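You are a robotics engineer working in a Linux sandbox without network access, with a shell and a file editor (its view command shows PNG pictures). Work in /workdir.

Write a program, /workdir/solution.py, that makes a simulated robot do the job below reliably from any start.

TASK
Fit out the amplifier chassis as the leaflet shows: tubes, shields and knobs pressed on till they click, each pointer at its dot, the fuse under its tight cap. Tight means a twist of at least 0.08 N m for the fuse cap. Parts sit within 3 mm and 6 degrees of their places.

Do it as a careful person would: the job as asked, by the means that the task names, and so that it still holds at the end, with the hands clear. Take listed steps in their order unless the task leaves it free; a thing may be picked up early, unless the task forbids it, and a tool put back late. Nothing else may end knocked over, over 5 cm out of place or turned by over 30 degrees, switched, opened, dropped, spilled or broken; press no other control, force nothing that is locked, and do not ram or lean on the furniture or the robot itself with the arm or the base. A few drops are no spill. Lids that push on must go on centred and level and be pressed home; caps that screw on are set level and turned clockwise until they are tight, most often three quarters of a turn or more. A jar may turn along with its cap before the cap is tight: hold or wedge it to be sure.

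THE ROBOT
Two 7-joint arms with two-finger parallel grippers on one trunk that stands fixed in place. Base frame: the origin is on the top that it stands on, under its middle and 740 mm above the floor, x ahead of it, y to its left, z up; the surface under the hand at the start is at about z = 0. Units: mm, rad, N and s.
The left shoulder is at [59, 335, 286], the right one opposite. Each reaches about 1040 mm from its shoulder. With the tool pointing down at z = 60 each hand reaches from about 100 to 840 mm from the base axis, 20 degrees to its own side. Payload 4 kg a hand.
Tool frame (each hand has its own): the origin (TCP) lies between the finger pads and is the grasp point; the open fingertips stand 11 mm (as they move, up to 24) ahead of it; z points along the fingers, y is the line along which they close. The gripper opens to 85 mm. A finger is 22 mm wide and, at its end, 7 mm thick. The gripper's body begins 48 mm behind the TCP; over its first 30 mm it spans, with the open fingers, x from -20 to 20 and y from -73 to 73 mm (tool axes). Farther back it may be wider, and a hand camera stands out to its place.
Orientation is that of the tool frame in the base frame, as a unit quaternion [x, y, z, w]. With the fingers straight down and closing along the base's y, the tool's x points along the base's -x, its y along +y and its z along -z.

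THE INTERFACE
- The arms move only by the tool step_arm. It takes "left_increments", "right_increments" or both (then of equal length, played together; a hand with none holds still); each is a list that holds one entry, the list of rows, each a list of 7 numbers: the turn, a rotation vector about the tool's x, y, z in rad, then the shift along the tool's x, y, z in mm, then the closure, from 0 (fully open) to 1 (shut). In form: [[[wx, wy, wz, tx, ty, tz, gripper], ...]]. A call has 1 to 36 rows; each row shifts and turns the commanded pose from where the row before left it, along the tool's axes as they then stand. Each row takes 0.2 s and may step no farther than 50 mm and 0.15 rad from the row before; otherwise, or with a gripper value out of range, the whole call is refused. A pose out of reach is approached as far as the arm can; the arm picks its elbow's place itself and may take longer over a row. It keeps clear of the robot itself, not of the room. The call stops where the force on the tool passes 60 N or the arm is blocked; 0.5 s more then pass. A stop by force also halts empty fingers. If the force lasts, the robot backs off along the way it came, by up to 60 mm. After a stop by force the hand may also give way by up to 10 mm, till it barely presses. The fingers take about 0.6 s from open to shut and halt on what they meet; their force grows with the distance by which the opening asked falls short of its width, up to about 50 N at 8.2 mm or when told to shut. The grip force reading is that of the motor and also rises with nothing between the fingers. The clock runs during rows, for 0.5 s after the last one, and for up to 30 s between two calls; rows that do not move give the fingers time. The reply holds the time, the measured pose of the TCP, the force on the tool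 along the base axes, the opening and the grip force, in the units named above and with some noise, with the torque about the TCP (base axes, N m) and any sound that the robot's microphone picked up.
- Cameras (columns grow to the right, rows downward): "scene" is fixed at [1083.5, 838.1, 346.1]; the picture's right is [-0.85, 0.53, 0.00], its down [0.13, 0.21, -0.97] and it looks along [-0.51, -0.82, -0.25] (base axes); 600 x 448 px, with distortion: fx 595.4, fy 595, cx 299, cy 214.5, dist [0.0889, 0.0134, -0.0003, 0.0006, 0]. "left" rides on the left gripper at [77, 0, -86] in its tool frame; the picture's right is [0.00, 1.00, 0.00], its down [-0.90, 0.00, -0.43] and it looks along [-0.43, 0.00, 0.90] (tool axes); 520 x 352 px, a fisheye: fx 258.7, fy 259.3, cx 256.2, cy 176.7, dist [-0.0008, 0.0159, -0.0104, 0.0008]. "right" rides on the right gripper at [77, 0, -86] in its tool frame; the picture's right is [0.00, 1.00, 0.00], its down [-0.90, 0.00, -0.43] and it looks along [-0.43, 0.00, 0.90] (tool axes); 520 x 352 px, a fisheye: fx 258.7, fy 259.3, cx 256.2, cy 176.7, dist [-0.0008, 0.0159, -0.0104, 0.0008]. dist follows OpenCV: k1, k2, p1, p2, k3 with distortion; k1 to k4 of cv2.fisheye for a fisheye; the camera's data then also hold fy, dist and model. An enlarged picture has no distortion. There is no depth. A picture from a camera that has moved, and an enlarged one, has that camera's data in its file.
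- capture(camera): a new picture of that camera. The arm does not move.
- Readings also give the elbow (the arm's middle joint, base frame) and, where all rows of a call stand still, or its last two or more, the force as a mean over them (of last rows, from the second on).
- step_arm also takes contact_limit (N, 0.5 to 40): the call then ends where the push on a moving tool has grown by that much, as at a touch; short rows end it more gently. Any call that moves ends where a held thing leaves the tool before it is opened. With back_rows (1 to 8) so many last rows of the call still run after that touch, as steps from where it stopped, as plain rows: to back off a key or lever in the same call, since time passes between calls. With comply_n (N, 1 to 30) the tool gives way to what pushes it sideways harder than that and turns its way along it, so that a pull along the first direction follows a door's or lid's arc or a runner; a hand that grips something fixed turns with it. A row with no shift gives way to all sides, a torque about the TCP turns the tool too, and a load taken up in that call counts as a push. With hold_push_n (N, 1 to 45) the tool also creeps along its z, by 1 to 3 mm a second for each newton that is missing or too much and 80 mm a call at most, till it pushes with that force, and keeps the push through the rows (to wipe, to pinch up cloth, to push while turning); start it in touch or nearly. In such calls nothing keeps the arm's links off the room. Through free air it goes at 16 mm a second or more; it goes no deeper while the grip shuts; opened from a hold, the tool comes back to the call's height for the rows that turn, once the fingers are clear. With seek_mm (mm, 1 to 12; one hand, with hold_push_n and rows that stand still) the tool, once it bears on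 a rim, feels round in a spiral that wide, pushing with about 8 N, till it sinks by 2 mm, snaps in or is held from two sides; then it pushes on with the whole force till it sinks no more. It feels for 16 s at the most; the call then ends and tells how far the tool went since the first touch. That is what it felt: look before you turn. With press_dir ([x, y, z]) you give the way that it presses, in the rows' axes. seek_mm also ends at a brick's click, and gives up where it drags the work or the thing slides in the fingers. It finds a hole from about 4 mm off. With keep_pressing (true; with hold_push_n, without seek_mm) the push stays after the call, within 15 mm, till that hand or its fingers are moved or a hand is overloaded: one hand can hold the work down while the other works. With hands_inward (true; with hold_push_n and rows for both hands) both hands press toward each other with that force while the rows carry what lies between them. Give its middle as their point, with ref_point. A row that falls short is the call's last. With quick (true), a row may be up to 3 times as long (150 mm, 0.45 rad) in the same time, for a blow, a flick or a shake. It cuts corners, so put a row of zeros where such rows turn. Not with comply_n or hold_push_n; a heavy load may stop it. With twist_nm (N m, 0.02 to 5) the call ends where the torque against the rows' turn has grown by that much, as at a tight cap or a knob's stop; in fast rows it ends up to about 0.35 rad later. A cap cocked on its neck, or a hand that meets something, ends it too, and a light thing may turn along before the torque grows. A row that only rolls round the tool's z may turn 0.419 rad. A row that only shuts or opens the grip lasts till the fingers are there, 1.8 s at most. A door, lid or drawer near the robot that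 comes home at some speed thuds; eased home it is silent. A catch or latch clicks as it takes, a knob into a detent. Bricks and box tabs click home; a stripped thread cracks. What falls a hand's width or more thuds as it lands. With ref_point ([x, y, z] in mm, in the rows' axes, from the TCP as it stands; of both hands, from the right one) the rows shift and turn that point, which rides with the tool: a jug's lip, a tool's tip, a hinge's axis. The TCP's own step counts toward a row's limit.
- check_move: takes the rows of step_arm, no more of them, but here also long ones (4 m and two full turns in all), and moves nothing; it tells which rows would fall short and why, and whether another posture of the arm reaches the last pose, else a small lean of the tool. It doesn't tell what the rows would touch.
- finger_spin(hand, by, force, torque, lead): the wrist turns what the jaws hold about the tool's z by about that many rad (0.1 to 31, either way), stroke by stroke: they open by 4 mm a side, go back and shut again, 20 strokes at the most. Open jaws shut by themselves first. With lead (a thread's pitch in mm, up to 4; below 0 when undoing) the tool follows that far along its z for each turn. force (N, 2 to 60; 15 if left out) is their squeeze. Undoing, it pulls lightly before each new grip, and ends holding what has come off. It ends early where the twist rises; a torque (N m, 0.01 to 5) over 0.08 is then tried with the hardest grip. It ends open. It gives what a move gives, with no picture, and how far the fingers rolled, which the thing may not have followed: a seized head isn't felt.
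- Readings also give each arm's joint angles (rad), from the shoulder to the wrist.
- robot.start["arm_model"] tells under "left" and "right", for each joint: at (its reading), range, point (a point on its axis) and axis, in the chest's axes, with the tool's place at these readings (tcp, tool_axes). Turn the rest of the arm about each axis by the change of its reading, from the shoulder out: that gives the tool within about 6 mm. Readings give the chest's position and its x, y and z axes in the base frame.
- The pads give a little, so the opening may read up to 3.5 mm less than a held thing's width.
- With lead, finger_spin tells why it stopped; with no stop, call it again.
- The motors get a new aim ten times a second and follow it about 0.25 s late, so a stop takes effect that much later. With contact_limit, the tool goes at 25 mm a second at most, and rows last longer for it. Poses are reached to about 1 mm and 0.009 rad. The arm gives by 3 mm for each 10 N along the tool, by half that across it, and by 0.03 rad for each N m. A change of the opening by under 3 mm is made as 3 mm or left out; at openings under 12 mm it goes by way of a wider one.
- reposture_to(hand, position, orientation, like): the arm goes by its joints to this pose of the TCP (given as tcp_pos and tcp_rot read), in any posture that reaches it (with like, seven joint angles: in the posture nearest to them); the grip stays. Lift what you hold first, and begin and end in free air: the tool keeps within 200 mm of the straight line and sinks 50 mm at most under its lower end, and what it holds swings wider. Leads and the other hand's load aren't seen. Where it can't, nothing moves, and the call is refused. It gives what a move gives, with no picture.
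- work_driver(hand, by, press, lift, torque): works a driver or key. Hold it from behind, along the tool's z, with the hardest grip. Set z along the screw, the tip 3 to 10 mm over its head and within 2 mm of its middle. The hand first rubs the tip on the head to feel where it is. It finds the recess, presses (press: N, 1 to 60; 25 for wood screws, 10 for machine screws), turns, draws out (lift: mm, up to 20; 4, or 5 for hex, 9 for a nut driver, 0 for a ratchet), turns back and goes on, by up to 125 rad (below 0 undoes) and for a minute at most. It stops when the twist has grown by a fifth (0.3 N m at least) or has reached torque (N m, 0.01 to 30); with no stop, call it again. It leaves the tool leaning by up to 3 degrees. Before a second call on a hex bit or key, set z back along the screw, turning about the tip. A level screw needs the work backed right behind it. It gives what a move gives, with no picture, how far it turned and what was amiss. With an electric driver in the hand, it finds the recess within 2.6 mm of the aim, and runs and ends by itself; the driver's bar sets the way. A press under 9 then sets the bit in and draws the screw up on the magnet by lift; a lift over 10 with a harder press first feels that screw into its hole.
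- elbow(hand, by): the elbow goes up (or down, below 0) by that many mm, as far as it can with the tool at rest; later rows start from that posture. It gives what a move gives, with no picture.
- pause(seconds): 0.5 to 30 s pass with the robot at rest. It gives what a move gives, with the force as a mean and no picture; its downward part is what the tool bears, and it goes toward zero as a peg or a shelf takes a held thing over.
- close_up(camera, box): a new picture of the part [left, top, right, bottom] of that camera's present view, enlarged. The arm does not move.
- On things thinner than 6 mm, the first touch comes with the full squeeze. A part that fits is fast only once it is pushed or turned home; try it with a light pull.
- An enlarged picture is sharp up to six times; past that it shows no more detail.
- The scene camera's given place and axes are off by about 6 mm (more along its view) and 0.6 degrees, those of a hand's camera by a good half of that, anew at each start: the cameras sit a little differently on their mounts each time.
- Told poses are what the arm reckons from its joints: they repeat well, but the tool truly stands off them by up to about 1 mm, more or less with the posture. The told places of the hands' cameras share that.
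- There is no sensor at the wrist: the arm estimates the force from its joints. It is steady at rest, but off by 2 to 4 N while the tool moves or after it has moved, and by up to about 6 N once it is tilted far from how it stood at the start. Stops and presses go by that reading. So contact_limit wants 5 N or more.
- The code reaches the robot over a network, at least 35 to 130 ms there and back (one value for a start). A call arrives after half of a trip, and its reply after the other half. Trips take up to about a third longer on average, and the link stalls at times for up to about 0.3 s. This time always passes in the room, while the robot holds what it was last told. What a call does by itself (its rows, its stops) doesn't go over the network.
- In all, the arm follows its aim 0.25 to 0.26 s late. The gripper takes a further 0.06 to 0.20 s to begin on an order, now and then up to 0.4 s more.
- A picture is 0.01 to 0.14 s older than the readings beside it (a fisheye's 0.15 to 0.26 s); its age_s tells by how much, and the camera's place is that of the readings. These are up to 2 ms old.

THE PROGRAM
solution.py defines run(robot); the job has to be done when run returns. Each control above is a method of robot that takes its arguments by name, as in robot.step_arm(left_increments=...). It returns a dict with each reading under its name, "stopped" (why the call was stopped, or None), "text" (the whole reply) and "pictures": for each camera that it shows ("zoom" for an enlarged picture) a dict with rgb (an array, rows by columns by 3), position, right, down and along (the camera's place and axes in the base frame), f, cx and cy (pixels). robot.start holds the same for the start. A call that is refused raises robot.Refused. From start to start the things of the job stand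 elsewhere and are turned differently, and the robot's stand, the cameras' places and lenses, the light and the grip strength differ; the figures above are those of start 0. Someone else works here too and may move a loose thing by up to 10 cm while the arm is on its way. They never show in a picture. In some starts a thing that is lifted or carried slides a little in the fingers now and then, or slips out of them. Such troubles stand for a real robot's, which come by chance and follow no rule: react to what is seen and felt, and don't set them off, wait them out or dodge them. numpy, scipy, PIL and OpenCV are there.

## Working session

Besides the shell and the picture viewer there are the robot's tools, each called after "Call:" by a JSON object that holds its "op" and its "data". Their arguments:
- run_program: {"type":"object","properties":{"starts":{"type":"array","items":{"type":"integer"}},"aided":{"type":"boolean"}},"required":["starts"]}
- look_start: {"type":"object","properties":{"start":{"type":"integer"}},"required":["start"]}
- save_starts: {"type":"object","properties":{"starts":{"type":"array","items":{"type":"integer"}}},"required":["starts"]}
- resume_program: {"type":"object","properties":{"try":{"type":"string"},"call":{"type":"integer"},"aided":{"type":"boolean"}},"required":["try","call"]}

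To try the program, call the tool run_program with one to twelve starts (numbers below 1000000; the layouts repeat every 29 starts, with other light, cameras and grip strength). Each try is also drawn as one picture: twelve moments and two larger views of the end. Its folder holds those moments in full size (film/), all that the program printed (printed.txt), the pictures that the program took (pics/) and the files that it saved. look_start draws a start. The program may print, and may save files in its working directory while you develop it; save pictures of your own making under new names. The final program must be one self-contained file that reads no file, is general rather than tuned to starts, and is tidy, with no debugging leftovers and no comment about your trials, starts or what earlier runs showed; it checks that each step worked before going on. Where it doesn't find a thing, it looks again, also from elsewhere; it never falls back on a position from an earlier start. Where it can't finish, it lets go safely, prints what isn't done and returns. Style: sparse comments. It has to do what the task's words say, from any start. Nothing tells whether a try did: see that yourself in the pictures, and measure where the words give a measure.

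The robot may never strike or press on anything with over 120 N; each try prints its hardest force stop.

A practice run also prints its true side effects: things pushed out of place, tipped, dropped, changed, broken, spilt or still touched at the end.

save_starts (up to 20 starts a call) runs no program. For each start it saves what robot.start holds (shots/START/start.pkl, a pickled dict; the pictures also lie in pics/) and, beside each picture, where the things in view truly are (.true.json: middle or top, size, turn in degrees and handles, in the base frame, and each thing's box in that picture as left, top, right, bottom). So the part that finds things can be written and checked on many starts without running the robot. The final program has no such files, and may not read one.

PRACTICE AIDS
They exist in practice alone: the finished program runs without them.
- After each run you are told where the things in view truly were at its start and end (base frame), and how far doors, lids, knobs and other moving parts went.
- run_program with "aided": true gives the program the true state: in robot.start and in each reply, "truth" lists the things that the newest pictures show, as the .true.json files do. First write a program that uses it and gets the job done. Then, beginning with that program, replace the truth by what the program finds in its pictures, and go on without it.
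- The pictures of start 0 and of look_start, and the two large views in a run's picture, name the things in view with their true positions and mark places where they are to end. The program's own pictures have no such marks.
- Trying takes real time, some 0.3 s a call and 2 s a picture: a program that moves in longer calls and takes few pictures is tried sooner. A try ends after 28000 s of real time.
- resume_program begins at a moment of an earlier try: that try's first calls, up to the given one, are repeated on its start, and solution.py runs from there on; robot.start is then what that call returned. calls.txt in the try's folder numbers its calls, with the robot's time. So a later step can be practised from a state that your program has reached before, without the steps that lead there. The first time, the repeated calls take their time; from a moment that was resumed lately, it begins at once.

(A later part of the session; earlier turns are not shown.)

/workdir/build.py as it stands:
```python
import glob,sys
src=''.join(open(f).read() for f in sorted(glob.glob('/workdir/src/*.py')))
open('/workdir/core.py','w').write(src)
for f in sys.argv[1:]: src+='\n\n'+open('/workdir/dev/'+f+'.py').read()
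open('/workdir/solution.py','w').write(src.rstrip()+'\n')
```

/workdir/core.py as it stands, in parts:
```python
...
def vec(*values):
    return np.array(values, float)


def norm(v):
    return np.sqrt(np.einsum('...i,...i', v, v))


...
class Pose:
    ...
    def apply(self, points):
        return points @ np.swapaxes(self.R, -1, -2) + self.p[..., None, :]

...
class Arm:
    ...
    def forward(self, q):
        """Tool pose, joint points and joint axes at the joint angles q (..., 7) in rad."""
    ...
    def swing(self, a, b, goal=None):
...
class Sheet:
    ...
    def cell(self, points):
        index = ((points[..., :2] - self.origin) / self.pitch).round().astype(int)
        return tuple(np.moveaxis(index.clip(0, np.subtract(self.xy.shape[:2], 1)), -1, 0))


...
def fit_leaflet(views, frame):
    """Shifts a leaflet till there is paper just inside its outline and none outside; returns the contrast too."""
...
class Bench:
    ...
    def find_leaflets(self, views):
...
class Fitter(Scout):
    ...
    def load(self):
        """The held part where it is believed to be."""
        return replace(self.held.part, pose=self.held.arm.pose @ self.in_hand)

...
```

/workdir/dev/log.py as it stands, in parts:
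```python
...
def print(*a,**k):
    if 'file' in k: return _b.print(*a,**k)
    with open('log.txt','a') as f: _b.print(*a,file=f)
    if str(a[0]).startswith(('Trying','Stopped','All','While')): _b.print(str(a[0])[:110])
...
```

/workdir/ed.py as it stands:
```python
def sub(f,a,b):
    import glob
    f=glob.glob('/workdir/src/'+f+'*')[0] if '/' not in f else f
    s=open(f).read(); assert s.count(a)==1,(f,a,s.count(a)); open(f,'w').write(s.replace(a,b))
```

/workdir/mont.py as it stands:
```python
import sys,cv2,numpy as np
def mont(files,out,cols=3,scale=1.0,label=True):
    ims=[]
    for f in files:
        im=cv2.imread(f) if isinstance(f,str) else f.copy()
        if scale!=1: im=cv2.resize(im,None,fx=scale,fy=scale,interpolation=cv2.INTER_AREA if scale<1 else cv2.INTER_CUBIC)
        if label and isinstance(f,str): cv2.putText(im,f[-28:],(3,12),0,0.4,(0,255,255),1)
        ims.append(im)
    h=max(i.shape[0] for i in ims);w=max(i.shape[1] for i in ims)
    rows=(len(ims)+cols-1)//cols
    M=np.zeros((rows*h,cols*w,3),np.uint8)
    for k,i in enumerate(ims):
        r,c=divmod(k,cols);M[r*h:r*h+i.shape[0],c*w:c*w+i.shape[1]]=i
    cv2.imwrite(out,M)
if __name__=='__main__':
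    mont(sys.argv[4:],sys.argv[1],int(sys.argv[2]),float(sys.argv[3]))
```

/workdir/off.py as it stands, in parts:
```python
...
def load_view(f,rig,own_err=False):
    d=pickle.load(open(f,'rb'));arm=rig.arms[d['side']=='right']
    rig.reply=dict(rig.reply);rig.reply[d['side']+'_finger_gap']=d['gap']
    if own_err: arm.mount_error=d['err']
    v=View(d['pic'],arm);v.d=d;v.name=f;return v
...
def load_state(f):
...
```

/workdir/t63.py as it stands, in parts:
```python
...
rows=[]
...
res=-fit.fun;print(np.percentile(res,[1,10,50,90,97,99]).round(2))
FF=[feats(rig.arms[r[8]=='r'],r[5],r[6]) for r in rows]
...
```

View /workdir/v/m.png

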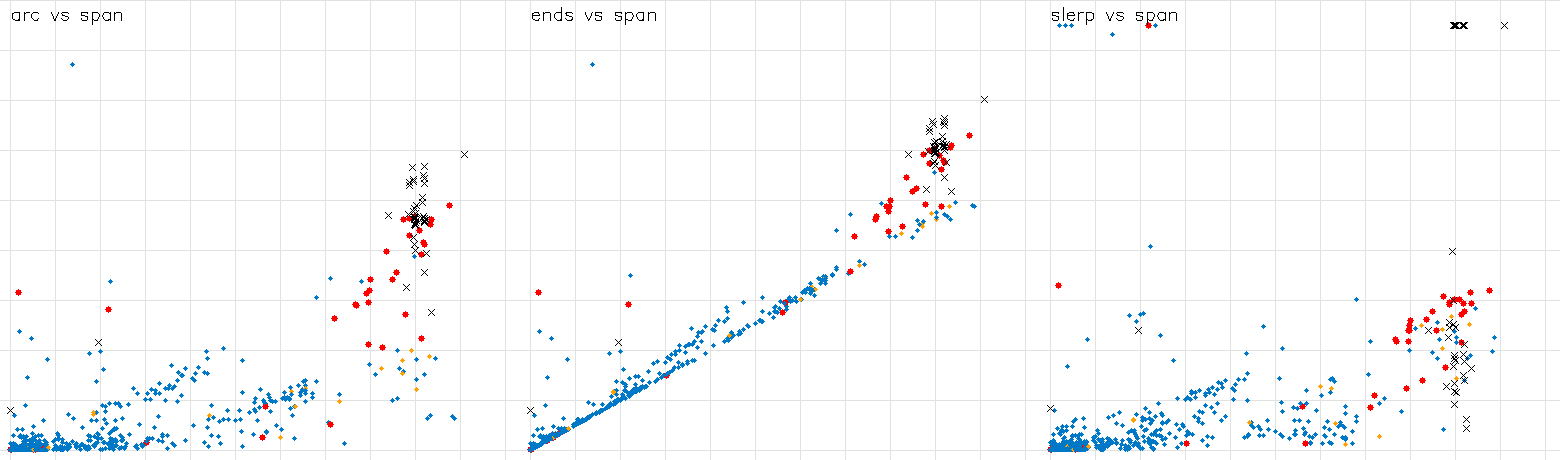

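```bash
cd /workdir && export OMP_NUM_THREADS=1 OPENBLAS_NUM_THREADS=1; python3 - <<'E' 2>&1 | tail -42
s=open('t63.py').read().split("for nm,m in")[0]
exec(s)
L=[(min(abs(r[5][5]),abs(r[6][5])),i) for i,r in enumerate(rows) if min(abs(r[5][5]),abs(r[6][5]))<0.25 or r[5][5]*r[6][5]<0]
for _,i in sorted(L,key=lambda x:-res[x[1]])[:40]:
    r=rows[i];F=FF[i];print(r[3][:11],r[4],f'{res[i]:+.1f} gap {r[7]:.0f} dq',*(r[6]-r[5]).round(1),'| q6',r[5][5],r[6][5],'q5',r[5][4],'arc/ends/slerp',round(F['arc']),round(F['ends']),round(F['slerp']))
print(len(L))
E
sed -n '/^38[2-9] /p' runs/038_start297/moves.txt | cut -c1-170; grep REFUSED runs/038_start297/log.txt | cut -c1-150
```

```text
[-0.39 -0.19 -0.    0.27  0.68  1.13]
038_start29 385 +1.8 gap 21 dq -0.1 0.0 -0.0 0.0 -0.4 0.4 -0.3 | q6 -0.4 0.0 q5 1.2 arc/ends/slerp 2 14 1
028_start4/ 345 +1.4 gap 28 dq -0.3 0.0 0.0 -0.2 -0.2 0.6 -0.3 | q6 -0.6 0.0 q5 -1.2 arc/ends/slerp 1 21 2
025_start9/ 361 +1.4 gap 30 dq 0.0 0.1 -0.2 -0.2 -0.4 0.4 -0.1 | q6 -0.4 0.0 q5 1.3 arc/ends/slerp 2 3 1
038_start29 640 +1.2 gap 30 dq -0.2 -0.1 0.0 -0.2 -0.8 0.9 -0.7 | q6 0.1 1.0 q5 0.4 arc/ends/slerp 11 36 5
034_start25 347 +1.2 gap 21 dq -0.1 0.0 0.1 0.1 -0.3 0.3 -0.5 | q6 -0.3 -0.0 q5 1.2 arc/ends/slerp 2 16 2
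038_start31 358 +1.1 gap 21 dq -0.1 0.0 0.1 0.0 -0.6 0.3 -0.3 | q6 -0.3 -0.0 q5 1.2 arc/ends/slerp 3 18 1
030_start17 668 +1.1 gap 29 dq 0.3 -0.2 0.0 -0.2 -1.0 0.8 -0.7 | q6 -0.0 0.8 q5 0.4 arc/ends/slerp 11 32 8
025_start9/ 485 +1.0 gap 29 dq 0.1 -0.1 0.1 0.0 0.2 -0.2 0.0 | q6 0.2 -0.0 q5 0.7 arc/ends/slerp 0 6 0
025_start9/ 538 +0.9 gap 29 dq 0.1 -0.1 0.1 0.0 0.2 -0.2 0.1 | q6 0.2 -0.0 q5 0.8 arc/ends/slerp 1 7 0
038_start31 348 +0.9 gap 30 dq 0.6 0.5 -0.0 -0.1 0.6 -1.0 -0.4 | q6 0.4 -0.6 q5 0.7 arc/ends/slerp 5 12 9
030_start20 293 +0.8 gap 21 dq -0.3 0.0 0.0 -0.3 0.2 0.6 -0.5 | q6 -0.7 -0.1 q5 -1.8 arc/ends/slerp 1 22 2
031_start21 230 +0.7 gap 29 dq -0.1 -0.1 0.0 -0.1 -0.6 0.5 0.0 | q6 -0.6 -0.1 q5 1.5 arc/ends/slerp 3 6 3
038_start29 254 +0.6 gap 28 dq -0.1 0.0 0.0 -0.1 -0.6 0.5 -0.1 | q6 -0.7 -0.2 q5 1.6 arc/ends/slerp 3 7 2
031_start21 364 +0.6 gap 21 dq -0.1 0.0 0.0 0.0 -0.5 0.3 -0.3 | q6 -0.3 0.0 q5 1.0 arc/ends/slerp 3 17 1
029_start4/ 190 +0.6 gap 28 dq -0.2 0.1 0.0 -0.1 0.0 0.2 -0.3 | q6 -0.2 0.0 q5 -1.6 arc/ends/slerp 0 9 0
027_start2/ 272 +0.6 gap 28 dq -0.1 0.0 0.0 0.0 -0.3 0.3 0.0 | q6 -0.4 -0.1 q5 1.4 arc/ends/slerp 1 7 1
028_start5/ 247 +0.6 gap 28 dq 0.3 0.2 -0.0 -0.2 -1.2 1.2 0.0 | q6 0.1 1.3 q5 0.6 arc/ends/slerp 4 46 11
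031_start21 365 +0.6 gap 21 dq -0.2 -0.1 0.0 0.0 -1.0 0.6 -0.5 | q6 0.0 0.6 q5 0.5 arc/ends/slerp 10 36 4
025_start9/ 437 +0.5 gap 29 dq 0.2 -0.1 0.4 0.1 0.7 -0.6 -0.3 | q6 -0.1 -0.7 q5 1.6 arc/ends/slerp 2 13 5
025_start9/ 588 +0.5 gap 29 dq 0.1 -0.1 0.1 0.0 0.3 -0.2 0.0 | q6 0.2 -0.0 q5 0.7 arc/ends/slerp 1 7 0
031_start26 653 +0.5 gap 36 dq -0.3 0.6 -0.1 -0.2 1.1 0.9 -1.0 | q6 -0.9 0.0 q5 -2.6 arc/ends/slerp 3 11 14
030_start14 370 +0.4 gap 21 dq -0.3 0.1 -0.1 -0.1 0.3 0.3 -0.8 | q6 -0.3 0.0 q5 -1.7 arc/ends/slerp 2 17 2
025_start9/ 384 +0.4 gap 30 dq 0.3 -0.1 0.4 0.1 0.7 -0.6 -0.3 | q6 -0.1 -0.7 q5 1.6 arc/ends/slerp 2 13 4
038_start29 255 +0.4 gap 28 dq -0.1 0.0 0.0 -0.2 -0.5 0.6 -0.1 | q6 -0.2 0.4 q5 1.0 arc/ends/slerp 2 11 3
025_start9/ 382 +0.4 gap 30 dq 0.1 -0.1 0.2 0.1 0.4 -0.3 -0.2 | q6 0.4 0.1 q5 0.7 arc/ends/slerp 1 6 1
027_start2/ 298 +0.4 gap 30 dq -0.1 0.4 -0.1 -0.1 1.3 0.9 -0.9 | q6 -0.9 0.0 q5 -2.7 arc/ends/slerp 4 15 14
038_start29 386 +0.4 gap 21 dq -0.2 0.0 0.0 -0.1 -1.3 0.8 -0.2 | q6 0.0 0.8 q5 0.8 arc/ends/slerp 10 39 8
029_start4/ 192 +0.4 gap 28 dq -0.4 0.3 0.0 -0.2 0.7 0.9 -1.8 | q6 0.2 1.1 q5 -1.3 arc/ends/slerp 18 46 14
029_start12 494 +0.3 gap 30 dq -0.3 0.0 0.0 -0.2 0.2 0.4 -0.8 | q6 -0.1 0.3 q5 -1.1 arc/ends/slerp 2 19 1
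029_start10 228 +0.3 gap 28 dq -0.3 0.0 -0.0 -0.2 0.5 0.7 0.0 | q6 -0.3 0.4 q5 -1.1 arc/ends/slerp 1 9 3
031_start21 231 +0.3 gap 28 dq -0.1 0.0 0.0 -0.1 -0.4 0.5 -0.2 | q6 -0.1 0.4 q5 0.9 arc/ends/slerp 2 13 1
025_start9/ 589 +0.3 gap 29 dq 0.0 0.0 0.0 0.0 0.4 -0.2 -0.3 | q6 -0.0 -0.2 q5 1.0 arc/ends/slerp 1 2 1
028_start5/ 245 +0.3 gap 28 dq 0.1 0.1 -0.0 -0.1 -0.3 0.3 0.0 | q6 -0.5 -0.2 q5 1.4 arc/ends/slerp 1 6 1
030_start14 242 +0.3 gap 28 dq -0.1 0.1 0.0 -0.1 0.1 0.2 -0.3 | q6 -0.1 0.1 q5 -1.5 arc/ends/slerp 0 6 0
032_start0/ 1508 +0.3 gap 30 dq -0.5 0.3 -0.9 -0.2 -1.2 1.2 1.1 | q6 -1.2 0.0 q5 2.5 arc/ends/slerp 4 28 19
025_start9/ 484 +0.2 gap 29 dq 0.2 -0.1 0.4 0.1 0.8 -0.6 -0.2 | q6 0.8 0.2 q5 -0.1 arc/ends/slerp 3 25 5
025_start9/ 640 +0.2 gap 29 dq 0.3 -0.1 0.4 0.1 0.8 -0.5 -0.3 | q6 -0.2 -0.7 q5 1.5 arc/ends/slerp 3 14 4
034_start25 333 +0.2 gap 30 dq 0.6 0.5 -0.0 -0.1 0.7 -1.0 -0.4 | q6 0.4 -0.6 q5 0.6 arc/ends/slerp 6 11 10
028_start2/ 341 +0.2 gap 21 dq -0.1 0.1 0.0 -0.2 -0.6 0.6 0.0 | q6 -0.0 0.6 q5 1.1 arc/ends/slerp 3 13 3
025_start9/ 639 +0.2 gap 29 dq 0.0 0.0 0.1 0.1 0.4 -0.3 -0.1 | q6 0.1 -0.2 q5 1.1 arc/ends/slerp 2 7 1
129
382 step l 743.5 [599.4, -202.4, 75.2] e [-0.5, 0.1, 0.0] F [3.0, 2.6, -1.8] Mz 0.18 gap 21.2 q [0.5, 1.1, 0.0, 1.4, 1.3, -0.8, -0.7]  
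383 repo l 746.4 [598.9, -201.8, 274.8] e [-0.2, 0.4, 0.4] F [2.2, 1.0, -0.6] Mz 0.13 gap 21.2 q [0.5, 0.8, 0.0, 1.4, 1.8, -0.8, -1.3] ('dq', 0.01) 
384 repo l 749.3 [795.0, -82.6, 321.0] e [-0.4, 0.5, -0.3] F [2.3, 1.4, -0.4] Mz 0.23 gap 21.2 q [0.4, 0.8, 0.0, 1.3, 1.2, -0.4, -1.5] ('dq', 0.01) 
385 repo l 753.2 [870.7, 103.1, 278.1] e [-0.3, 0.0, -0.1] F [3.6, 0.6, -1.9] Mz 0.2 gap 21.2 q [0.3, 0.8, -0.0, 1.3, 0.8, 0.0, -1.8] ('dq', 0.15) 
386 repo l 758.1 [748.3, 173.1, 169.6] e [0.2, -0.3, -0.3] F [2.2, 1.2, -0.3] Mz 0.13 gap 21.2 q [0.1, 0.8, 0.0, 1.2, -0.5, 0.8, -2.0] ('dq', 0.01) 
387 repo l 759.0 [740.6, 173.4, 149.6] e [0.5, 0.0, -0.3] F [2.5, 0.2, 0.1] Mz 0.18 gap 21.2 q [0.1, 0.8, -0.0, 1.2, -0.6, 0.8, -2.0] ('dq', 0.02) 
388 step l 759.8 [739.7, 173.6, 149.5] e [-0.4, 0.2, -0.4] F [1.5, -0.2, -0.7] Mz 0.17 gap 21.2 q [0.1, 0.8, -0.0, 1.2, -0.6, 0.8, -2.0]  
  REFUSED 110 [414.  47. 631.] [ 0.74  0.31  0.01  0.54 -0.14  1.77 -2.52] [0.176, 0.894, -0.012, 1.227, 0.176, 1.189, 0.689] reposture_to was refused
  REFUSED 137 [688.  26. 149.] [ 0.08  1.06  0.    1.06 -1.06  1.23  2.01] [-0.073, 0.244, 0.038, 0.845, -0.661, 1.801, -1.48] reposture_to was refuse
  REFUSED 253 [881. 151. 232.] [ 0.28  0.87  0.    1.11  0.52  0.35 -1.3 ] [0.506, 0.86, -0.003, 1.391, 1.588, -0.738, -1.087] reposture_to was refuse
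  REFUSED 383 [871. 103. 278.] [ 0.28  0.79  0.    1.28  0.63  0.04 -1.66] [0.508, 0.754, 0.012, 1.358, 1.778, -0.756, -1.316] reposture_to was refuse
  REFUSED 637 [858.  35. 177.] [ 0.37  0.94 -0.01  1.17  0.49  0.15 -1.54] [0.569, 1.131, -0.028, 1.293, 1.389, -0.675, -0.833] reposture_to was refus
  REFUSED 702 [743. 173. 275.] [-0.03  0.74  0.    1.1  -0.72  1.06  1.39] [-0.7, 0.799, 0.019, 2.075, -1.534, 0.864, -0.351] reposture_to was refused
```

```bash
cd /workdir && export OMP_NUM_THREADS=1 OPENBLAS_NUM_THREADS=1; python3 - <<'E'
from ed import sub
sub('20','''    def swing(self, a, b, goal=None):
        way = self.forward(np.linspace(a, b, 21))[0]
        bulge = norm(way.p - np.linspace(way.p[0], way.p[-1], 21)).max()
        if bulge < 150 and way.p[:, 2].min() > way.p[[0, -1], 2].min() - 35:
''','''    def swing(self, a, b, goal=None):
        """Goes by the joints in pieces so plain that the robot has no cause to take another way, as it does to keep a load level."""
        way = self.forward(np.linspace(a, b, 21))[0]
        bulge, lurch = (norm(track - np.linspace(track[0], track[-1], 21)).max() for track in (way.p, way.R[:, 2]))
        if bulge < 150 and way.p[:, 2].min() > way.p[[0, -1], 2].min() - 35 and (self.opening or lurch < 0.055):
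''')
E
python3 build.py; cat > t64.py <<'E'
from off import *
import sys
def sweeps(d):
    """(state, wide views) for each sweep of a run"""
    S=sorted(glob.glob(d+'/s[0-9]*.pkl'));out=[];cur=[]
    for f in sorted(glob.glob(d+'/v*.pkl')):
        try: dd=pickle.load(open(f,'rb'))
        except Exception: continue
        if dd['tag']=='sweep' and dd['pic'].get('model')=='fisheye':
            cur.append(f)
            if len(cur)==11: out.append(cur);cur=[]
    return S[0],out
if __name__=='__main__':
  import core
  ims=[]
  for d,ks in (('runs/038_start305',(0,3,6)),('runs/032_start0',(0,3,5))):
    s,SW=sweeps(d)
    for k in ks:
        F=load_state(s);b=F.bench;V=[load_view(f,F.rig) for f in SW[k]];true=list(b.leaflets)
        ev=[];bm=core.best_match
        def spy(im,*a,**kw):
            ev.append(im.copy());r=bm(im,*a,**kw);ev.append(r[1]);return r
        core.best_match=spy;b.find_leaflets(V);core.best_match=bm
        print(d,k,'true',[round(fit_leaflet(V,f)[0],2) for f in true],'rough',[(*r.p[:2].round(),round(r.yaw)) for r in ev[1::2]],'found',[(*f.p[:2].round(),round(f.yaw)) for f in b.leaflets])
        im=cv2.cvtColor(((ev[0]+1)*127).astype('u1'),cv2.COLOR_GRAY2BGR)
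        for L,c in ((true,(0,255,0)),(ev[1::2],(0,0,255))):
            for f in L: cv2.polylines(im,[np.array(b.sheet.cell(f.apply(vec((-97,-210,0),(97,-210,0),(97,210,0),(-97,210,0))))).T[:,::-1].astype('i4').copy()],True,c)
        ims.append(im)
  mont(ims,'v/m.png',3,1.3)
E
python3 t64.py 2>&1 | sed 's/np.float64//g'
```

```text
runs/038_start305 0 true [(0.53), (0.55)] rough [((372.0), (-29.0), 0), ((356.0), (547.0), 0), ((200.0), (639.0), 162)] found [((372.0), (-29.0), 0), ((361.0), (550.0), 178)]
runs/038_start305 3 true [(0.44), (0.52)] rough [((372.0), (-29.0), 0), ((244.0), (439.0), 90), ((224.0), (723.0), 78)] found [((373.0), (-28.0), 0)]
runs/038_start305 6 true [(0.43), (0.49)] rough [((372.0), (-29.0), 0), ((244.0), (443.0), 90), ((224.0), (715.0), 78)] found [((372.0), (-29.0), 0), ((245.0), (443.0), -93)]
runs/032_start0 0 true [(0.54), (0.55)] rough [((420.0), (-479.0), 0), ((400.0), (81.0), 0), ((204.0), (9.0), 174)] found [((421.0), (-479.0), 0), ((404.0), (81.0), 180)]
runs/032_start0 3 true [(0.55), (0.58)] rough [((420.0), (-479.0), 0), ((252.0), (201.0), 90), ((248.0), (5.0), 84)] found [((421.0), (-479.0), 0)]
runs/032_start0 5 true [(0.5), (0.54)] rough [((420.0), (-479.0), 0), ((220.0), (177.0), 90), ((264.0), (-27.0), 90)] found [((422.0), (-479.0), 0)]
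```

View /workdir/v/m.png

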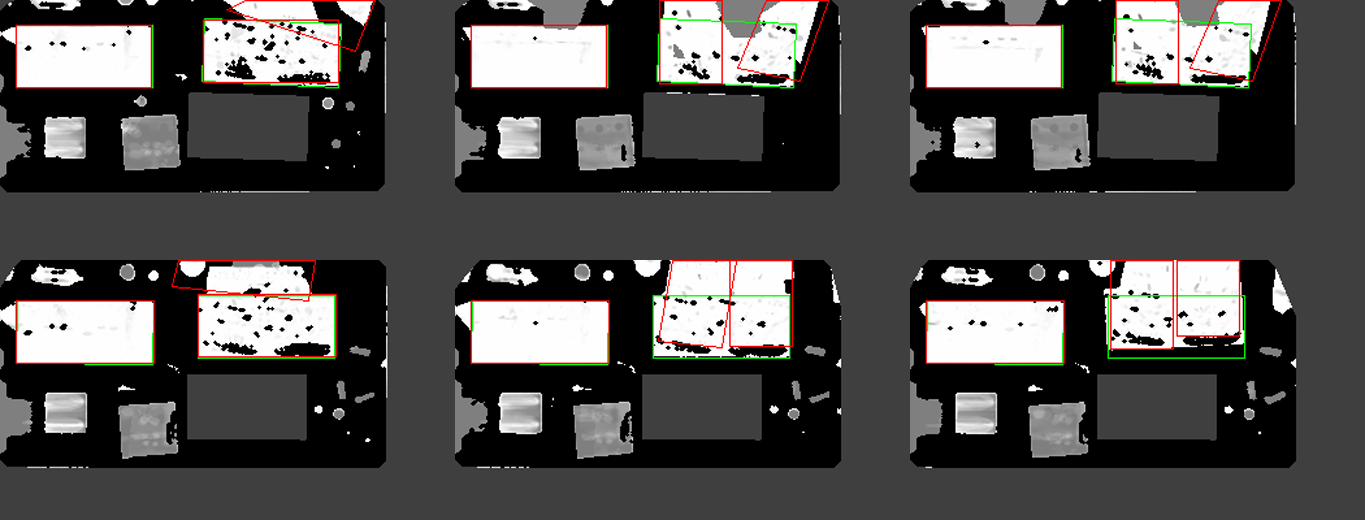

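```bash
cd /workdir && wc -l src/* && cat src/10_geometry.py src/20_arm.py
```

```text
  147 src/10_geometry.py
  326 src/20_arm.py
  219 src/30_view.py
   75 src/40_chassis.py
  300 src/45_parts.py
  280 src/50_bench.py
  231 src/60_plan.py
  154 src/70_survey.py
  277 src/80_job.py
 2009 total
"""Fits out the tube amplifier chassis. Lengths in mm, angles in degrees unless named rad."""
import copy
import itertools
from dataclasses import dataclass, replace
from functools import cache, cached_property, partial

import cv2
import numpy as np
from scipy import ndimage
from scipy.optimize import least_squares
from scipy.spatial.transform import Rotation

UP = np.array([0., 0., 1.])


class Trouble(Exception):
    """A step did not work out."""


class Refusal(Trouble):
    """The robot would not carry out a call."""


# ---------------------------------------------------------------- geometry

def vec(*values):
    return np.array(values, float)


def norm(v):
    return np.sqrt(np.einsum('...i,...i', v, v))


def unit(v):
    return v / np.maximum(norm(v), 1e-9)[..., None]


def wrap(angle, period=360):
    return (angle + period / 2) % period - period / 2


def turn(axis, angle):
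    return Rotation.from_rotvec(np.radians(angle)[..., None] * np.eye(3)['xyz'.index(axis)]).as_matrix()


def heading(v):
    return np.degrees(np.arctan2(v[..., 1], v[..., 0]))


def toward(angle):
    return turn('z', angle)[..., 0]


def lean(azimuth, tilt):
    """Tool axes: fingers down, leaning toward the azimuth; the camera is on top for tilt > 0."""
    return turn('z', azimuth) @ turn('y', -np.asarray(tilt)) @ np.diag([1., -1., -1.])


def grid(*axes):
    return np.stack(np.meshgrid(*axes, indexing='ij'), -1).reshape(-1, len(axes)).astype(float)


@dataclass
class Pose:
    """One frame, or a stack of them."""
    p: np.ndarray
    R: np.ndarray

    def __matmul__(self, other):
        return Pose(self.p + (self.R @ other.p[..., None])[..., 0], self.R @ other.R)

    def __getitem__(self, index):
        return Pose(self.p[index], self.R[index])

    def __add__(self, shift):
        return Pose(self.p + shift, self.R)

    def __sub__(self, shift):
        return Pose(self.p - shift, self.R)

    def inverse(self):
        back = np.swapaxes(self.R, -1, -2)
        return Pose(-(back @ self.p[..., None])[..., 0], back)

    def apply(self, points):
        return points @ np.swapaxes(self.R, -1, -2) + self.p[..., None, :]

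    def at(self, x, y, z):
        return self.p + self.R @ vec(x, y, z)

    @property
    def z(self):
        return self.R[..., 2]

    @property
    def yaw(self):
        return heading(self.R[..., 0])


def placed(x, y, yaw=0., z=0.):
    return Pose(vec(x, y, z), turn('z', yaw))


class Box:
    def __init__(self, frame, xs, ys, zs):
        low, high = np.sort(vec(xs, ys, zs)).T
        self.frame = Pose(frame.at(*(low + high) / 2), frame.R)
        self.half = (high - low) / 2

    def outside(self, local):
        return np.abs(local) - self.half[:, None]

    def distance(self, points):
        d = self.outside(self.frame.R.T @ (points - self.frame.p).reshape(-1, 3).T)
        return (np.sqrt((np.maximum(d, 0) ** 2).sum(0)) + np.minimum(d.max(0), 0)).reshape(points.shape[:-1])

    def grown(self, margin):
        bigger = copy.copy(self)
        bigger.half = self.half + margin
        return bigger

    def corners(self):
        return self.frame.apply(grid(*[(-h, h) for h in self.half]))


class Rod(Box):
    def __init__(self, frame, radius, zs):
        super().__init__(frame, (-radius, radius), (-radius, radius), zs)

    def outside(self, local):
        return np.array([np.hypot(*local[:2]), np.abs(local[2])]) - self.half[1:, None]


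def clearance(centres, radii, solids, cap=20.):
    """Least distance, up to cap, of each set of balls (..., M, 3) from the solids; the bench may be nearer."""
    height = centres[..., 2] - radii
    least = np.minimum(np.minimum(4 * (height - 1.5), height + 7), cap)
    sets = centres.reshape(-1, *centres.shape[-2:])
    low, high = sets.min(0, initial=1e9), sets.max(0, initial=-1e9)
    for solid in solids:
        extent = np.abs(solid.frame.R) @ solid.half
        near = norm(np.maximum(np.maximum(low - solid.frame.p, solid.frame.p - high) - extent, 0)) < radii + cap
        if near.any():
            least[..., near] = np.minimum(least[..., near], solid.distance(centres[..., near, :]) - radii[near])
    return least.min(-1)


# ---------------------------------------------------------------- arms

UPPER_ARM, FOREARM, HAND_LENGTH, REACH = 421., 314.4, 309.5, 728.
OPEN = 85.


def fingertip(gap):
    """How far the fingertips stand ahead of the TCP."""
    return np.sqrt(57.5 ** 2 - (gap / 2 - 5.7) ** 2) - 33


@cache
def hand_balls(gap):
    """Centres and radii of balls that cover the hand, in tool axes."""
    h, tip = gap / 2, fingertip(gap)
    finger = [(x, h + 3.5, tip - z, 3.5) for x in (-8.3, 0, 8.3) for z in (2.7, 10, 18, 26, 34)]
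    finger += [(x, h + 9, tip - z, 4.5) for x in (-4, 4) for z in (10, 20, 30)]
    finger += [(x, h + y, tip - z, 9) for x in (-10, 10) for y, z in ((8, 45), (23, 50))]
    for a in (1 / 3, 2 / 3, 1):
        finger += [(x, (1 - a) * (h + 23) + a * (50 + 0.3 * h), (1 - a) * (tip - 50) - a * (58 + 0.6 * h), 12)
                   for x in (-7, 7)]
        finger += [(x, (1 - a) * (h + 8) + a * 15, (1 - a) * (tip - 45) - a * 75, 11) for x in (-11, 11)]
    finger += [(0, 20, -85, 26), (60, 30, -155, 26)]
    balls = finger + [(x, -y, z, r) for x, y, z, r in finger]
    balls += [(0, 0, -66, 20), (82, 0, -97, 23), (52, 0, -114, 12), (60, 0, -155, 26)]
    balls += [(x, 0, -112, 30) for x in (-14, 14)] + [(0, 0, -z, 46) for z in (135, 170, 205, 240)]
    balls += [(0, 0, -275, 55), (0, 0, -HAND_LENGTH, 65)]
    balls = np.array(balls)
    return balls[:, :3], balls[:, 3]


class Arm:
    def __init__(self, rig, side):
        self.rig, self.side = rig, side
        start = rig.robot.start
        model, chest = start['arm_model'][side], vec(*start['chest position'])
        self.zero, self.limits = vec(*model['at']), np.abs(model['range'])[:, 1]
        self.points, self.axes = model['point'] + chest, unit(np.array(model['axis']))
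        self.tool = Pose(model['tcp'] + chest, Rotation.from_matrix(np.transpose(model['tool_axes'])).as_matrix())
        self.shoulder = vec(*self.points[0, :2], self.points[1, 2])
        self.aim, self.opening = self.pose, OPEN
        outward = np.sign(self.shoulder[1])
        self.parking = Pose(vec(330, 520 * outward, 420), lean(30 * outward, 10))
        parked = placed(self.shoulder[0], -self.shoulder[1], -35 * outward)
        self.body = [Rod(placed(*self.shoulder[:2]), 55, (0, 340)), Rod(parked, 80, (0, 790)),
                     Box(parked, (0, 420), (-95, 95), (400, 800))]
        self.fisheye = start['pictures'][side]
        self.mount = self.pose.inverse() @ told_pose(self.fisheye)
        self.mount_error, self.bench_colour, self.shunned = np.zeros(6), None, []

    def reading(self, name):
        return np.array(self.rig.reply[f'{self.side}_{name}'], float)

    @property
    def pose(self):
        return Pose(self.reading('tcp_pos'), Rotation.from_quat(self.reading('tcp_rot')).as_matrix())

    @property
    def gap(self):
        return float(self.reading('finger_gap'))

    @property
    def camera(self):
        return self.mount @ nudge(self.mount_error)

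    def azimuth(self, point):
        return heading(point - self.shoulder)

    def forward(self, q):
        """Tool pose, joint points and joint axes at the joint angles q (..., 7) in rad."""
        frame, points, axes = Pose(np.zeros(3), np.eye(3)), [], []
        for point, axis, angle in zip(self.points, self.axes, np.moveaxis(q - self.zero, -1, 0)):
            R = Rotation.from_rotvec(angle[..., None] * axis).as_matrix()
            frame = frame @ Pose(point - R @ point, R)
            points.append(frame.at(*point))
            axes.append(frame.R @ axis)
        return frame @ self.tool, np.stack(points, -2), np.stack(axes, -2)

    def outline(self, tool):
        """Wrist, raised elbow and spare reach for tool poses."""
        wrist = tool.p - HAND_LENGTH * tool.z
        span, along = norm(wrist - self.shoulder), unit(wrist - self.shoulder)
        cos = np.clip((UPPER_ARM ** 2 + span ** 2 - FOREARM ** 2) / (2 * UPPER_ARM * span), -1, 1)[..., None]
        elbow = self.shoulder + UPPER_ARM * (cos * along + np.sqrt(1 - cos ** 2) * unit(UP - along * along[..., 2:]))
        bend = np.arccos(np.clip((unit(wrist - elbow) * tool.z).sum(-1), -1, 1))
        return wrist, elbow, np.min([REACH - span, span - 320, 300 * (self.limits[5] - 0.12 - bend), 200 * (bend - 0.25)], 0)

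    def guess(self, tool):
        wrist, elbow, _ = self.outline(tool)
        upper, q = unit(elbow - self.shoulder), np.zeros(7)
        q[0] = np.radians(self.azimuth(wrist)) * self.axes[0, 2]
        q[1] = np.arctan2(upper @ toward(self.azimuth(wrist)), upper[2])
        q[3] = max(np.arccos(np.clip(upper @ unit(wrist - elbow), -1, 1)), 0.3)
        straight, _, axes = self.forward(q)
        F = np.c_[np.cross(axes[5], axes[4]), axes[5], axes[4]]
        M = F.T @ tool.R @ straight.R.T @ F
        sign = 1 if M[0, 2] > -0.2 * abs(M[1, 2]) else -1
        q[4:] = (np.arctan2(sign * M[1, 2], sign * M[0, 2]), sign * np.arccos(np.clip(M[2, 2], -1, 1)),
                 np.arctan2(sign * M[2, 1], -sign * M[2, 0]) * np.sign(axes[6] @ axes[4]))
        return q

    def solve(self, tool, spare=0.35, near=None):
        """Joint angles for a tool pose with the elbow high and the wrist off its stops, or None."""
        wrist, _, slack = self.outline(tool)
        if slack < 0:
            return None
        q, along = self.guess(tool) if near is None else near, unit(wrist - self.shoulder)
        for swivel in (0, 20, -20, 35, -35):
            normal = Rotation.from_rotvec(np.radians(swivel) * along).apply(unit(np.cross(UP, along)))
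            found = self.converge(q, tool, normal)
            if found is not None and (self.limits - np.abs(found) > [0.2, 0.1, 0.2, 0.1, 0.3, 0.1, spare]).all() \
                    and abs(found[5]) > 0.25 and found[3] > 0.2:
                return found
        return None

    def converge(self, q, tool, normal):
        for _ in range(25):
            now, points, axes = self.forward(q)
            error = np.r_[(tool.p - now.p) / 300, Rotation.from_matrix(tool.R @ now.R.T).as_rotvec(),
                          (points[1] - points[3]) @ normal / 300]
            if norm(error) < 1e-3:
                return wrap(q, 2 * np.pi)
            J = np.r_[np.cross(axes, now.p - points).T / 300, axes.T,
                      [np.cross(axes, points[3] - points) @ normal / 300 * (np.arange(7) < 3)]]
            step = np.linalg.solve(J.T @ J + 1e-5 * np.eye(7), J.T @ error)
            q = q + step / max(1, np.abs(step).max() / 0.4)
        return None

    def room(self, tool, gap, solids, load=None, joints=None):
        """Clearance of hand, forearm and load (balls in tool axes) at the tool poses, with the other arm parked."""
        centres, radii = hand_balls(gap)
        if load is not None:
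            centres, radii = np.r_[centres, load[0]], np.r_[radii, load[1]]
        wrist, elbow = joints or self.outline(tool)[:2]
        forearm = wrist[..., None, :] + np.linspace(0.15, 1, 7)[:, None] * (elbow - wrist)[..., None, :]
        return clearance(np.concatenate([tool.apply(centres), forearm], -2), np.r_[radii, [65] * 7], solids + self.body)

    def reluctance(self, tools):
        """Extra cost of tool poses like those at which the arm has come to grief."""
        return sum(25 * ((norm(tools.p - tool.p) < 80) & ((tools.R * tool.R).sum((1, 2)) > 2.85)) for tool in self.shunned)

    def follow(self, poses, still=0, **options):
        """Sends the aim through the poses; True if it got to the end."""
        rows, closure = [], float(np.clip(1 - self.opening / OPEN, 0, 1))
        for pose in poses:
            step = self.aim.inverse() @ pose
            rows.append([*Rotation.from_matrix(step.R).as_rotvec().tolist(), *step.p.tolist(), closure])
            self.aim = pose
        rows += [[0.] * 6 + [closure]] * still
        for first in range(0, len(rows), 36):
            reply = self.rig.call('step_arm', **{f'{self.side}_increments': [rows[first:first + 36]]}, **options)
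            if reply['stopped'] or any(words in reply['text'] for words in ('as far as the arm can', 'leant on')):
                self.aim = self.pose
                return False
        return True

    def move(self, goal, step=20., still=0, **options):
        start = self.aim
        swing = Rotation.from_matrix(start.R.T @ goal.R).as_rotvec()
        count = int(max(norm(goal.p - start.p) / step, norm(swing) / 0.12)) + 1
        return self.follow([Pose(start.p + a * (goal.p - start.p), start.R @ Rotation.from_rotvec(a * swing).as_matrix())
                            for a in np.arange(1, count + 1) / count], still, **options)

    def settle(self, goal, tolerance=0.4):
        """Moves to the goal and takes up what the joints fall short."""
        self.move(goal, 15, still=1)
        for _ in range(4):
            miss = goal.p - self.pose.p
            if norm(miss[:2]) < tolerance and abs(miss[2]) < 2 * tolerance:
                break
            self.move(self.aim + 0.7 * miss.clip(-3, 3), still=1)

    def press(self, limit):
        """Presses straight down ever harder till it clicks, then eases off; True if it clicked."""
        heard, rest = len(self.rig.sounds), self.reading('contact_force')
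        for _ in range(12):
            force = self.reading('contact_force') - rest
            if self.rig.clicked(heard) or force[2] > limit:
                break
            self.move(self.aim + force * [0.2, 0.2, 0] - 4.5 * UP, 2.5, still=1)
        self.move(Pose(self.pose.p, self.aim.R), 4, still=1)
        return self.rig.clicked(heard)

    def feel_for_hole(self, width):
        """Feels round on a rim; True if the load sank in or is held from all sides, else it is lifted clear."""
        heard, start = len(self.rig.sounds), self.pose.p
        self.follow([], still=3, hold_push_n=12, seek_mm=width, press_dir=(-UP @ self.aim.R).tolist())
        if 'sank' in self.rig.reply['text'] or self.rig.clicked(heard):
            return True
        self.reposture(self.pose, self.reading('joint angles'))
        return norm((self.pose.p - start)[:2]) < 1.5 or not self.rise(15)

    def rise(self, height):
        """Goes straight up, as far as the reach allows; False if something holds the hand down."""
        steps, start = np.arange(1., height + 1), self.pose.p[2]
        tools = Pose(self.aim.p + steps[:, None] * UP, np.tile(self.aim.R, (len(steps), 1, 1)))
        goal = self.aim + np.cumprod(self.outline(tools)[2] > -3).sum() * UP
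        return any(self.move(goal, 5, still=1, contact_limit=12) for _ in range(2)) or self.pose.p[2] > start + 4

    def grip(self, gap):
        self.opening = gap
        self.follow([], still=1)
        return self.gap

    def room_at(self, q, solids, load):
        tool, points, _ = self.forward(q)
        return self.room(tool, round(self.gap), solids, load, (points[..., 5, :], points[..., 3, :]))

    def swing_is_clear(self, a, b, solids, load):
        q = np.linspace(a, b, int(np.abs(b - a).max() / 0.03) + 3)
        room = self.room_at(q, solids, load)
        leaving, arriving = (room[end] - 2 + 60 * np.abs(q - q[end]).max(1) for end in (0, -1))
        return (room >= np.minimum(np.minimum(leaving, arriving), 18)).all()

    def ladder(self, foot, solids, load):
        """Postures ever higher over a posture, each shifted toward room and reach."""
        tool, rungs, gap = self.forward(foot)[0], [], round(self.gap)
        asides = np.r_[[(0, 0, 0)], *(share * toward(np.arange(0, 360, 30.)) for share in (0.4, 0.9))]
        for height in (20, 30, 40, 50, 60, 70, 80, 80):
            if tool.p[2] > 420:
                break
            tools = Pose(tool.p + height * (UP + asides), np.tile(tool.R, (len(asides), 1, 1)))
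            merit = np.minimum(self.room(tools, gap, solids, load), self.outline(tools)[2]) - 3 * norm(asides)
            for index in np.argsort(-merit)[:6]:
                if (q := self.solve(tools[index], 0.2, (rungs or [foot])[-1])) is not None:
                    rungs += [q] * bool(self.room_at(q, solids, load) > 1)
                    break
            tool = tools[index if q is not None else merit.argmax()]
        return rungs

    def link(self, stops, solids, load):
        """Few clear swings from the first of the postures to the last by way of the others, or None."""
        ways, unreached = [stops[:1]], stops[1:]
        for way in ways:
            for index in reversed(range(len(unreached))):
                if self.swing_is_clear(way[-1], unreached[index], solids, load):
                    ways.append(way + [unreached.pop(index)])
                    if ways[-1][-1] is stops[-1]:
                        return ways[-1]
        return None

    def route(self, goal, solids, load=None, detours=0):
        """Postures that lead to the goal over whatever is in the way, or None."""
        start, end = self.reading('joint angles'), self.solve(goal, 0.2)
        if end is None or self.room_at(end, solids, load) < -1:
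            return None
        if self.swing_is_clear(start, end, solids, load):
            return [start, end]
        up, down = ([q, *self.ladder(q, solids, load)] for q in (start, end))
        for rungs in (up, down):
            rungs += [rungs[-1] - raised * np.eye(7)[1] for raised in (0.15, 0.35)]
        way, stops, chance = self.link(up + down[::-1], solids, load), np.array(up + down), np.random.default_rng(0)
        for spread in (0.08, 0.16, 0.3)[:detours]:
            if not way:
                others = chance.choice(stops, 120) + spread * chance.normal(size=(120, 7)) * [1, 1, 0.3, 1, 1, 1, 1]
                usable = (np.abs(others) < self.limits - 0.15).all(1) & (np.abs(others[:, [3, 5]]) > 0.25).all(1)
                way = self.link(up + [*others[usable & (self.room_at(others, solids, load) > 4)][:50]] + down[::-1], solids, load)
        return way

    def travel(self, goal, solids, load=None, route=None):
        route = route or self.route(goal, solids, load, 3)
        try:
            if not route:
                raise Trouble('no free way for the arm')
            for leg in zip(route, route[1:]):
                self.swing(*leg, goal if leg[1] is route[-1] else None)
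        except Trouble:
            if 'left the tool' not in self.rig.reply['text']:
                self.shunned.append(goal)
            raise
        self.follow([], still=1)

    def swing(self, a, b, goal=None):
        """Goes by the joints in pieces so plain that the robot has no cause to take another way, as it does to keep a load level."""
        way = self.forward(np.linspace(a, b, 21))[0]
        bulge, lurch = (norm(track - np.linspace(track[0], track[-1], 21)).max() for track in (way.p, way.R[:, 2]))
        if bulge < 150 and way.p[:, 2].min() > way.p[[0, -1], 2].min() - 35 and (self.opening or lurch < 0.055):
            try:
                return self.reposture(goal or way[-1], b)
            except Refusal:
                if np.abs(b - a).max() < 0.3:
                    raise
        self.swing(a, (a + b) / 2)
        self.swing((a + b) / 2, b, goal)

    def reposture(self, goal, like):
        reply = self.rig.call('reposture_to', hand=self.side, position=goal.p.tolist(),
                              orientation=Rotation.from_matrix(goal.R).as_quat().tolist(), like=like.tolist())
        if reply['stopped'] or norm(self.pose.p - goal.p) > 5:
            self.aim = self.pose
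            raise Trouble('the arm was held up on its way')
        self.aim = goal

    def look(self, centre=None, radius=None):
        """A picture from this hand: all of it, or enlarged to a ball round the centre."""
        if centre is None:
            return View(self.rig.call('capture', camera=self.side)['pictures'][self.side], self)
        eye = self.pose @ self.camera
        rim = centre + radius * vec((1, 0, 0), (-1, 0, 0), (0, 1, 0), (0, -1, 0)) @ eye.R.T
        pixels = project(self.fisheye, eye, rim)
        size = self.fisheye['rgb'].shape[1::-1]
        low = np.clip(pixels.min(0), 0, np.subtract(size, 40))
        box = np.r_[low, np.clip(pixels.max(0), low + 40, size)]
        return View(self.rig.call('close_up', camera=self.side, box=box.round().astype(int).tolist())['pictures']['zoom'],
                    self)


class Rig:
    """The robot, its latest readings and what it has heard."""

    def __init__(self, robot):
        self.robot, self.reply, self.sounds = robot, robot.start, []
        self.arms = [Arm(self, 'left'), Arm(self, 'right')]

    def call(self, name, **arguments):
        try:
            reply = getattr(self.robot, name)(**arguments)
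        except self.robot.Refused as refusal:
            raise Refusal(f'{name} was refused: {refusal}') from None
        if 'left_tcp_pos' in reply:
            self.reply = reply
        self.sounds += [line for line in reply['text'].splitlines() if line.startswith('heard')]
        return reply

    def clicked(self, since):
        return any('snap' in sound or 'click' in sound for sound in self.sounds[since:])
```

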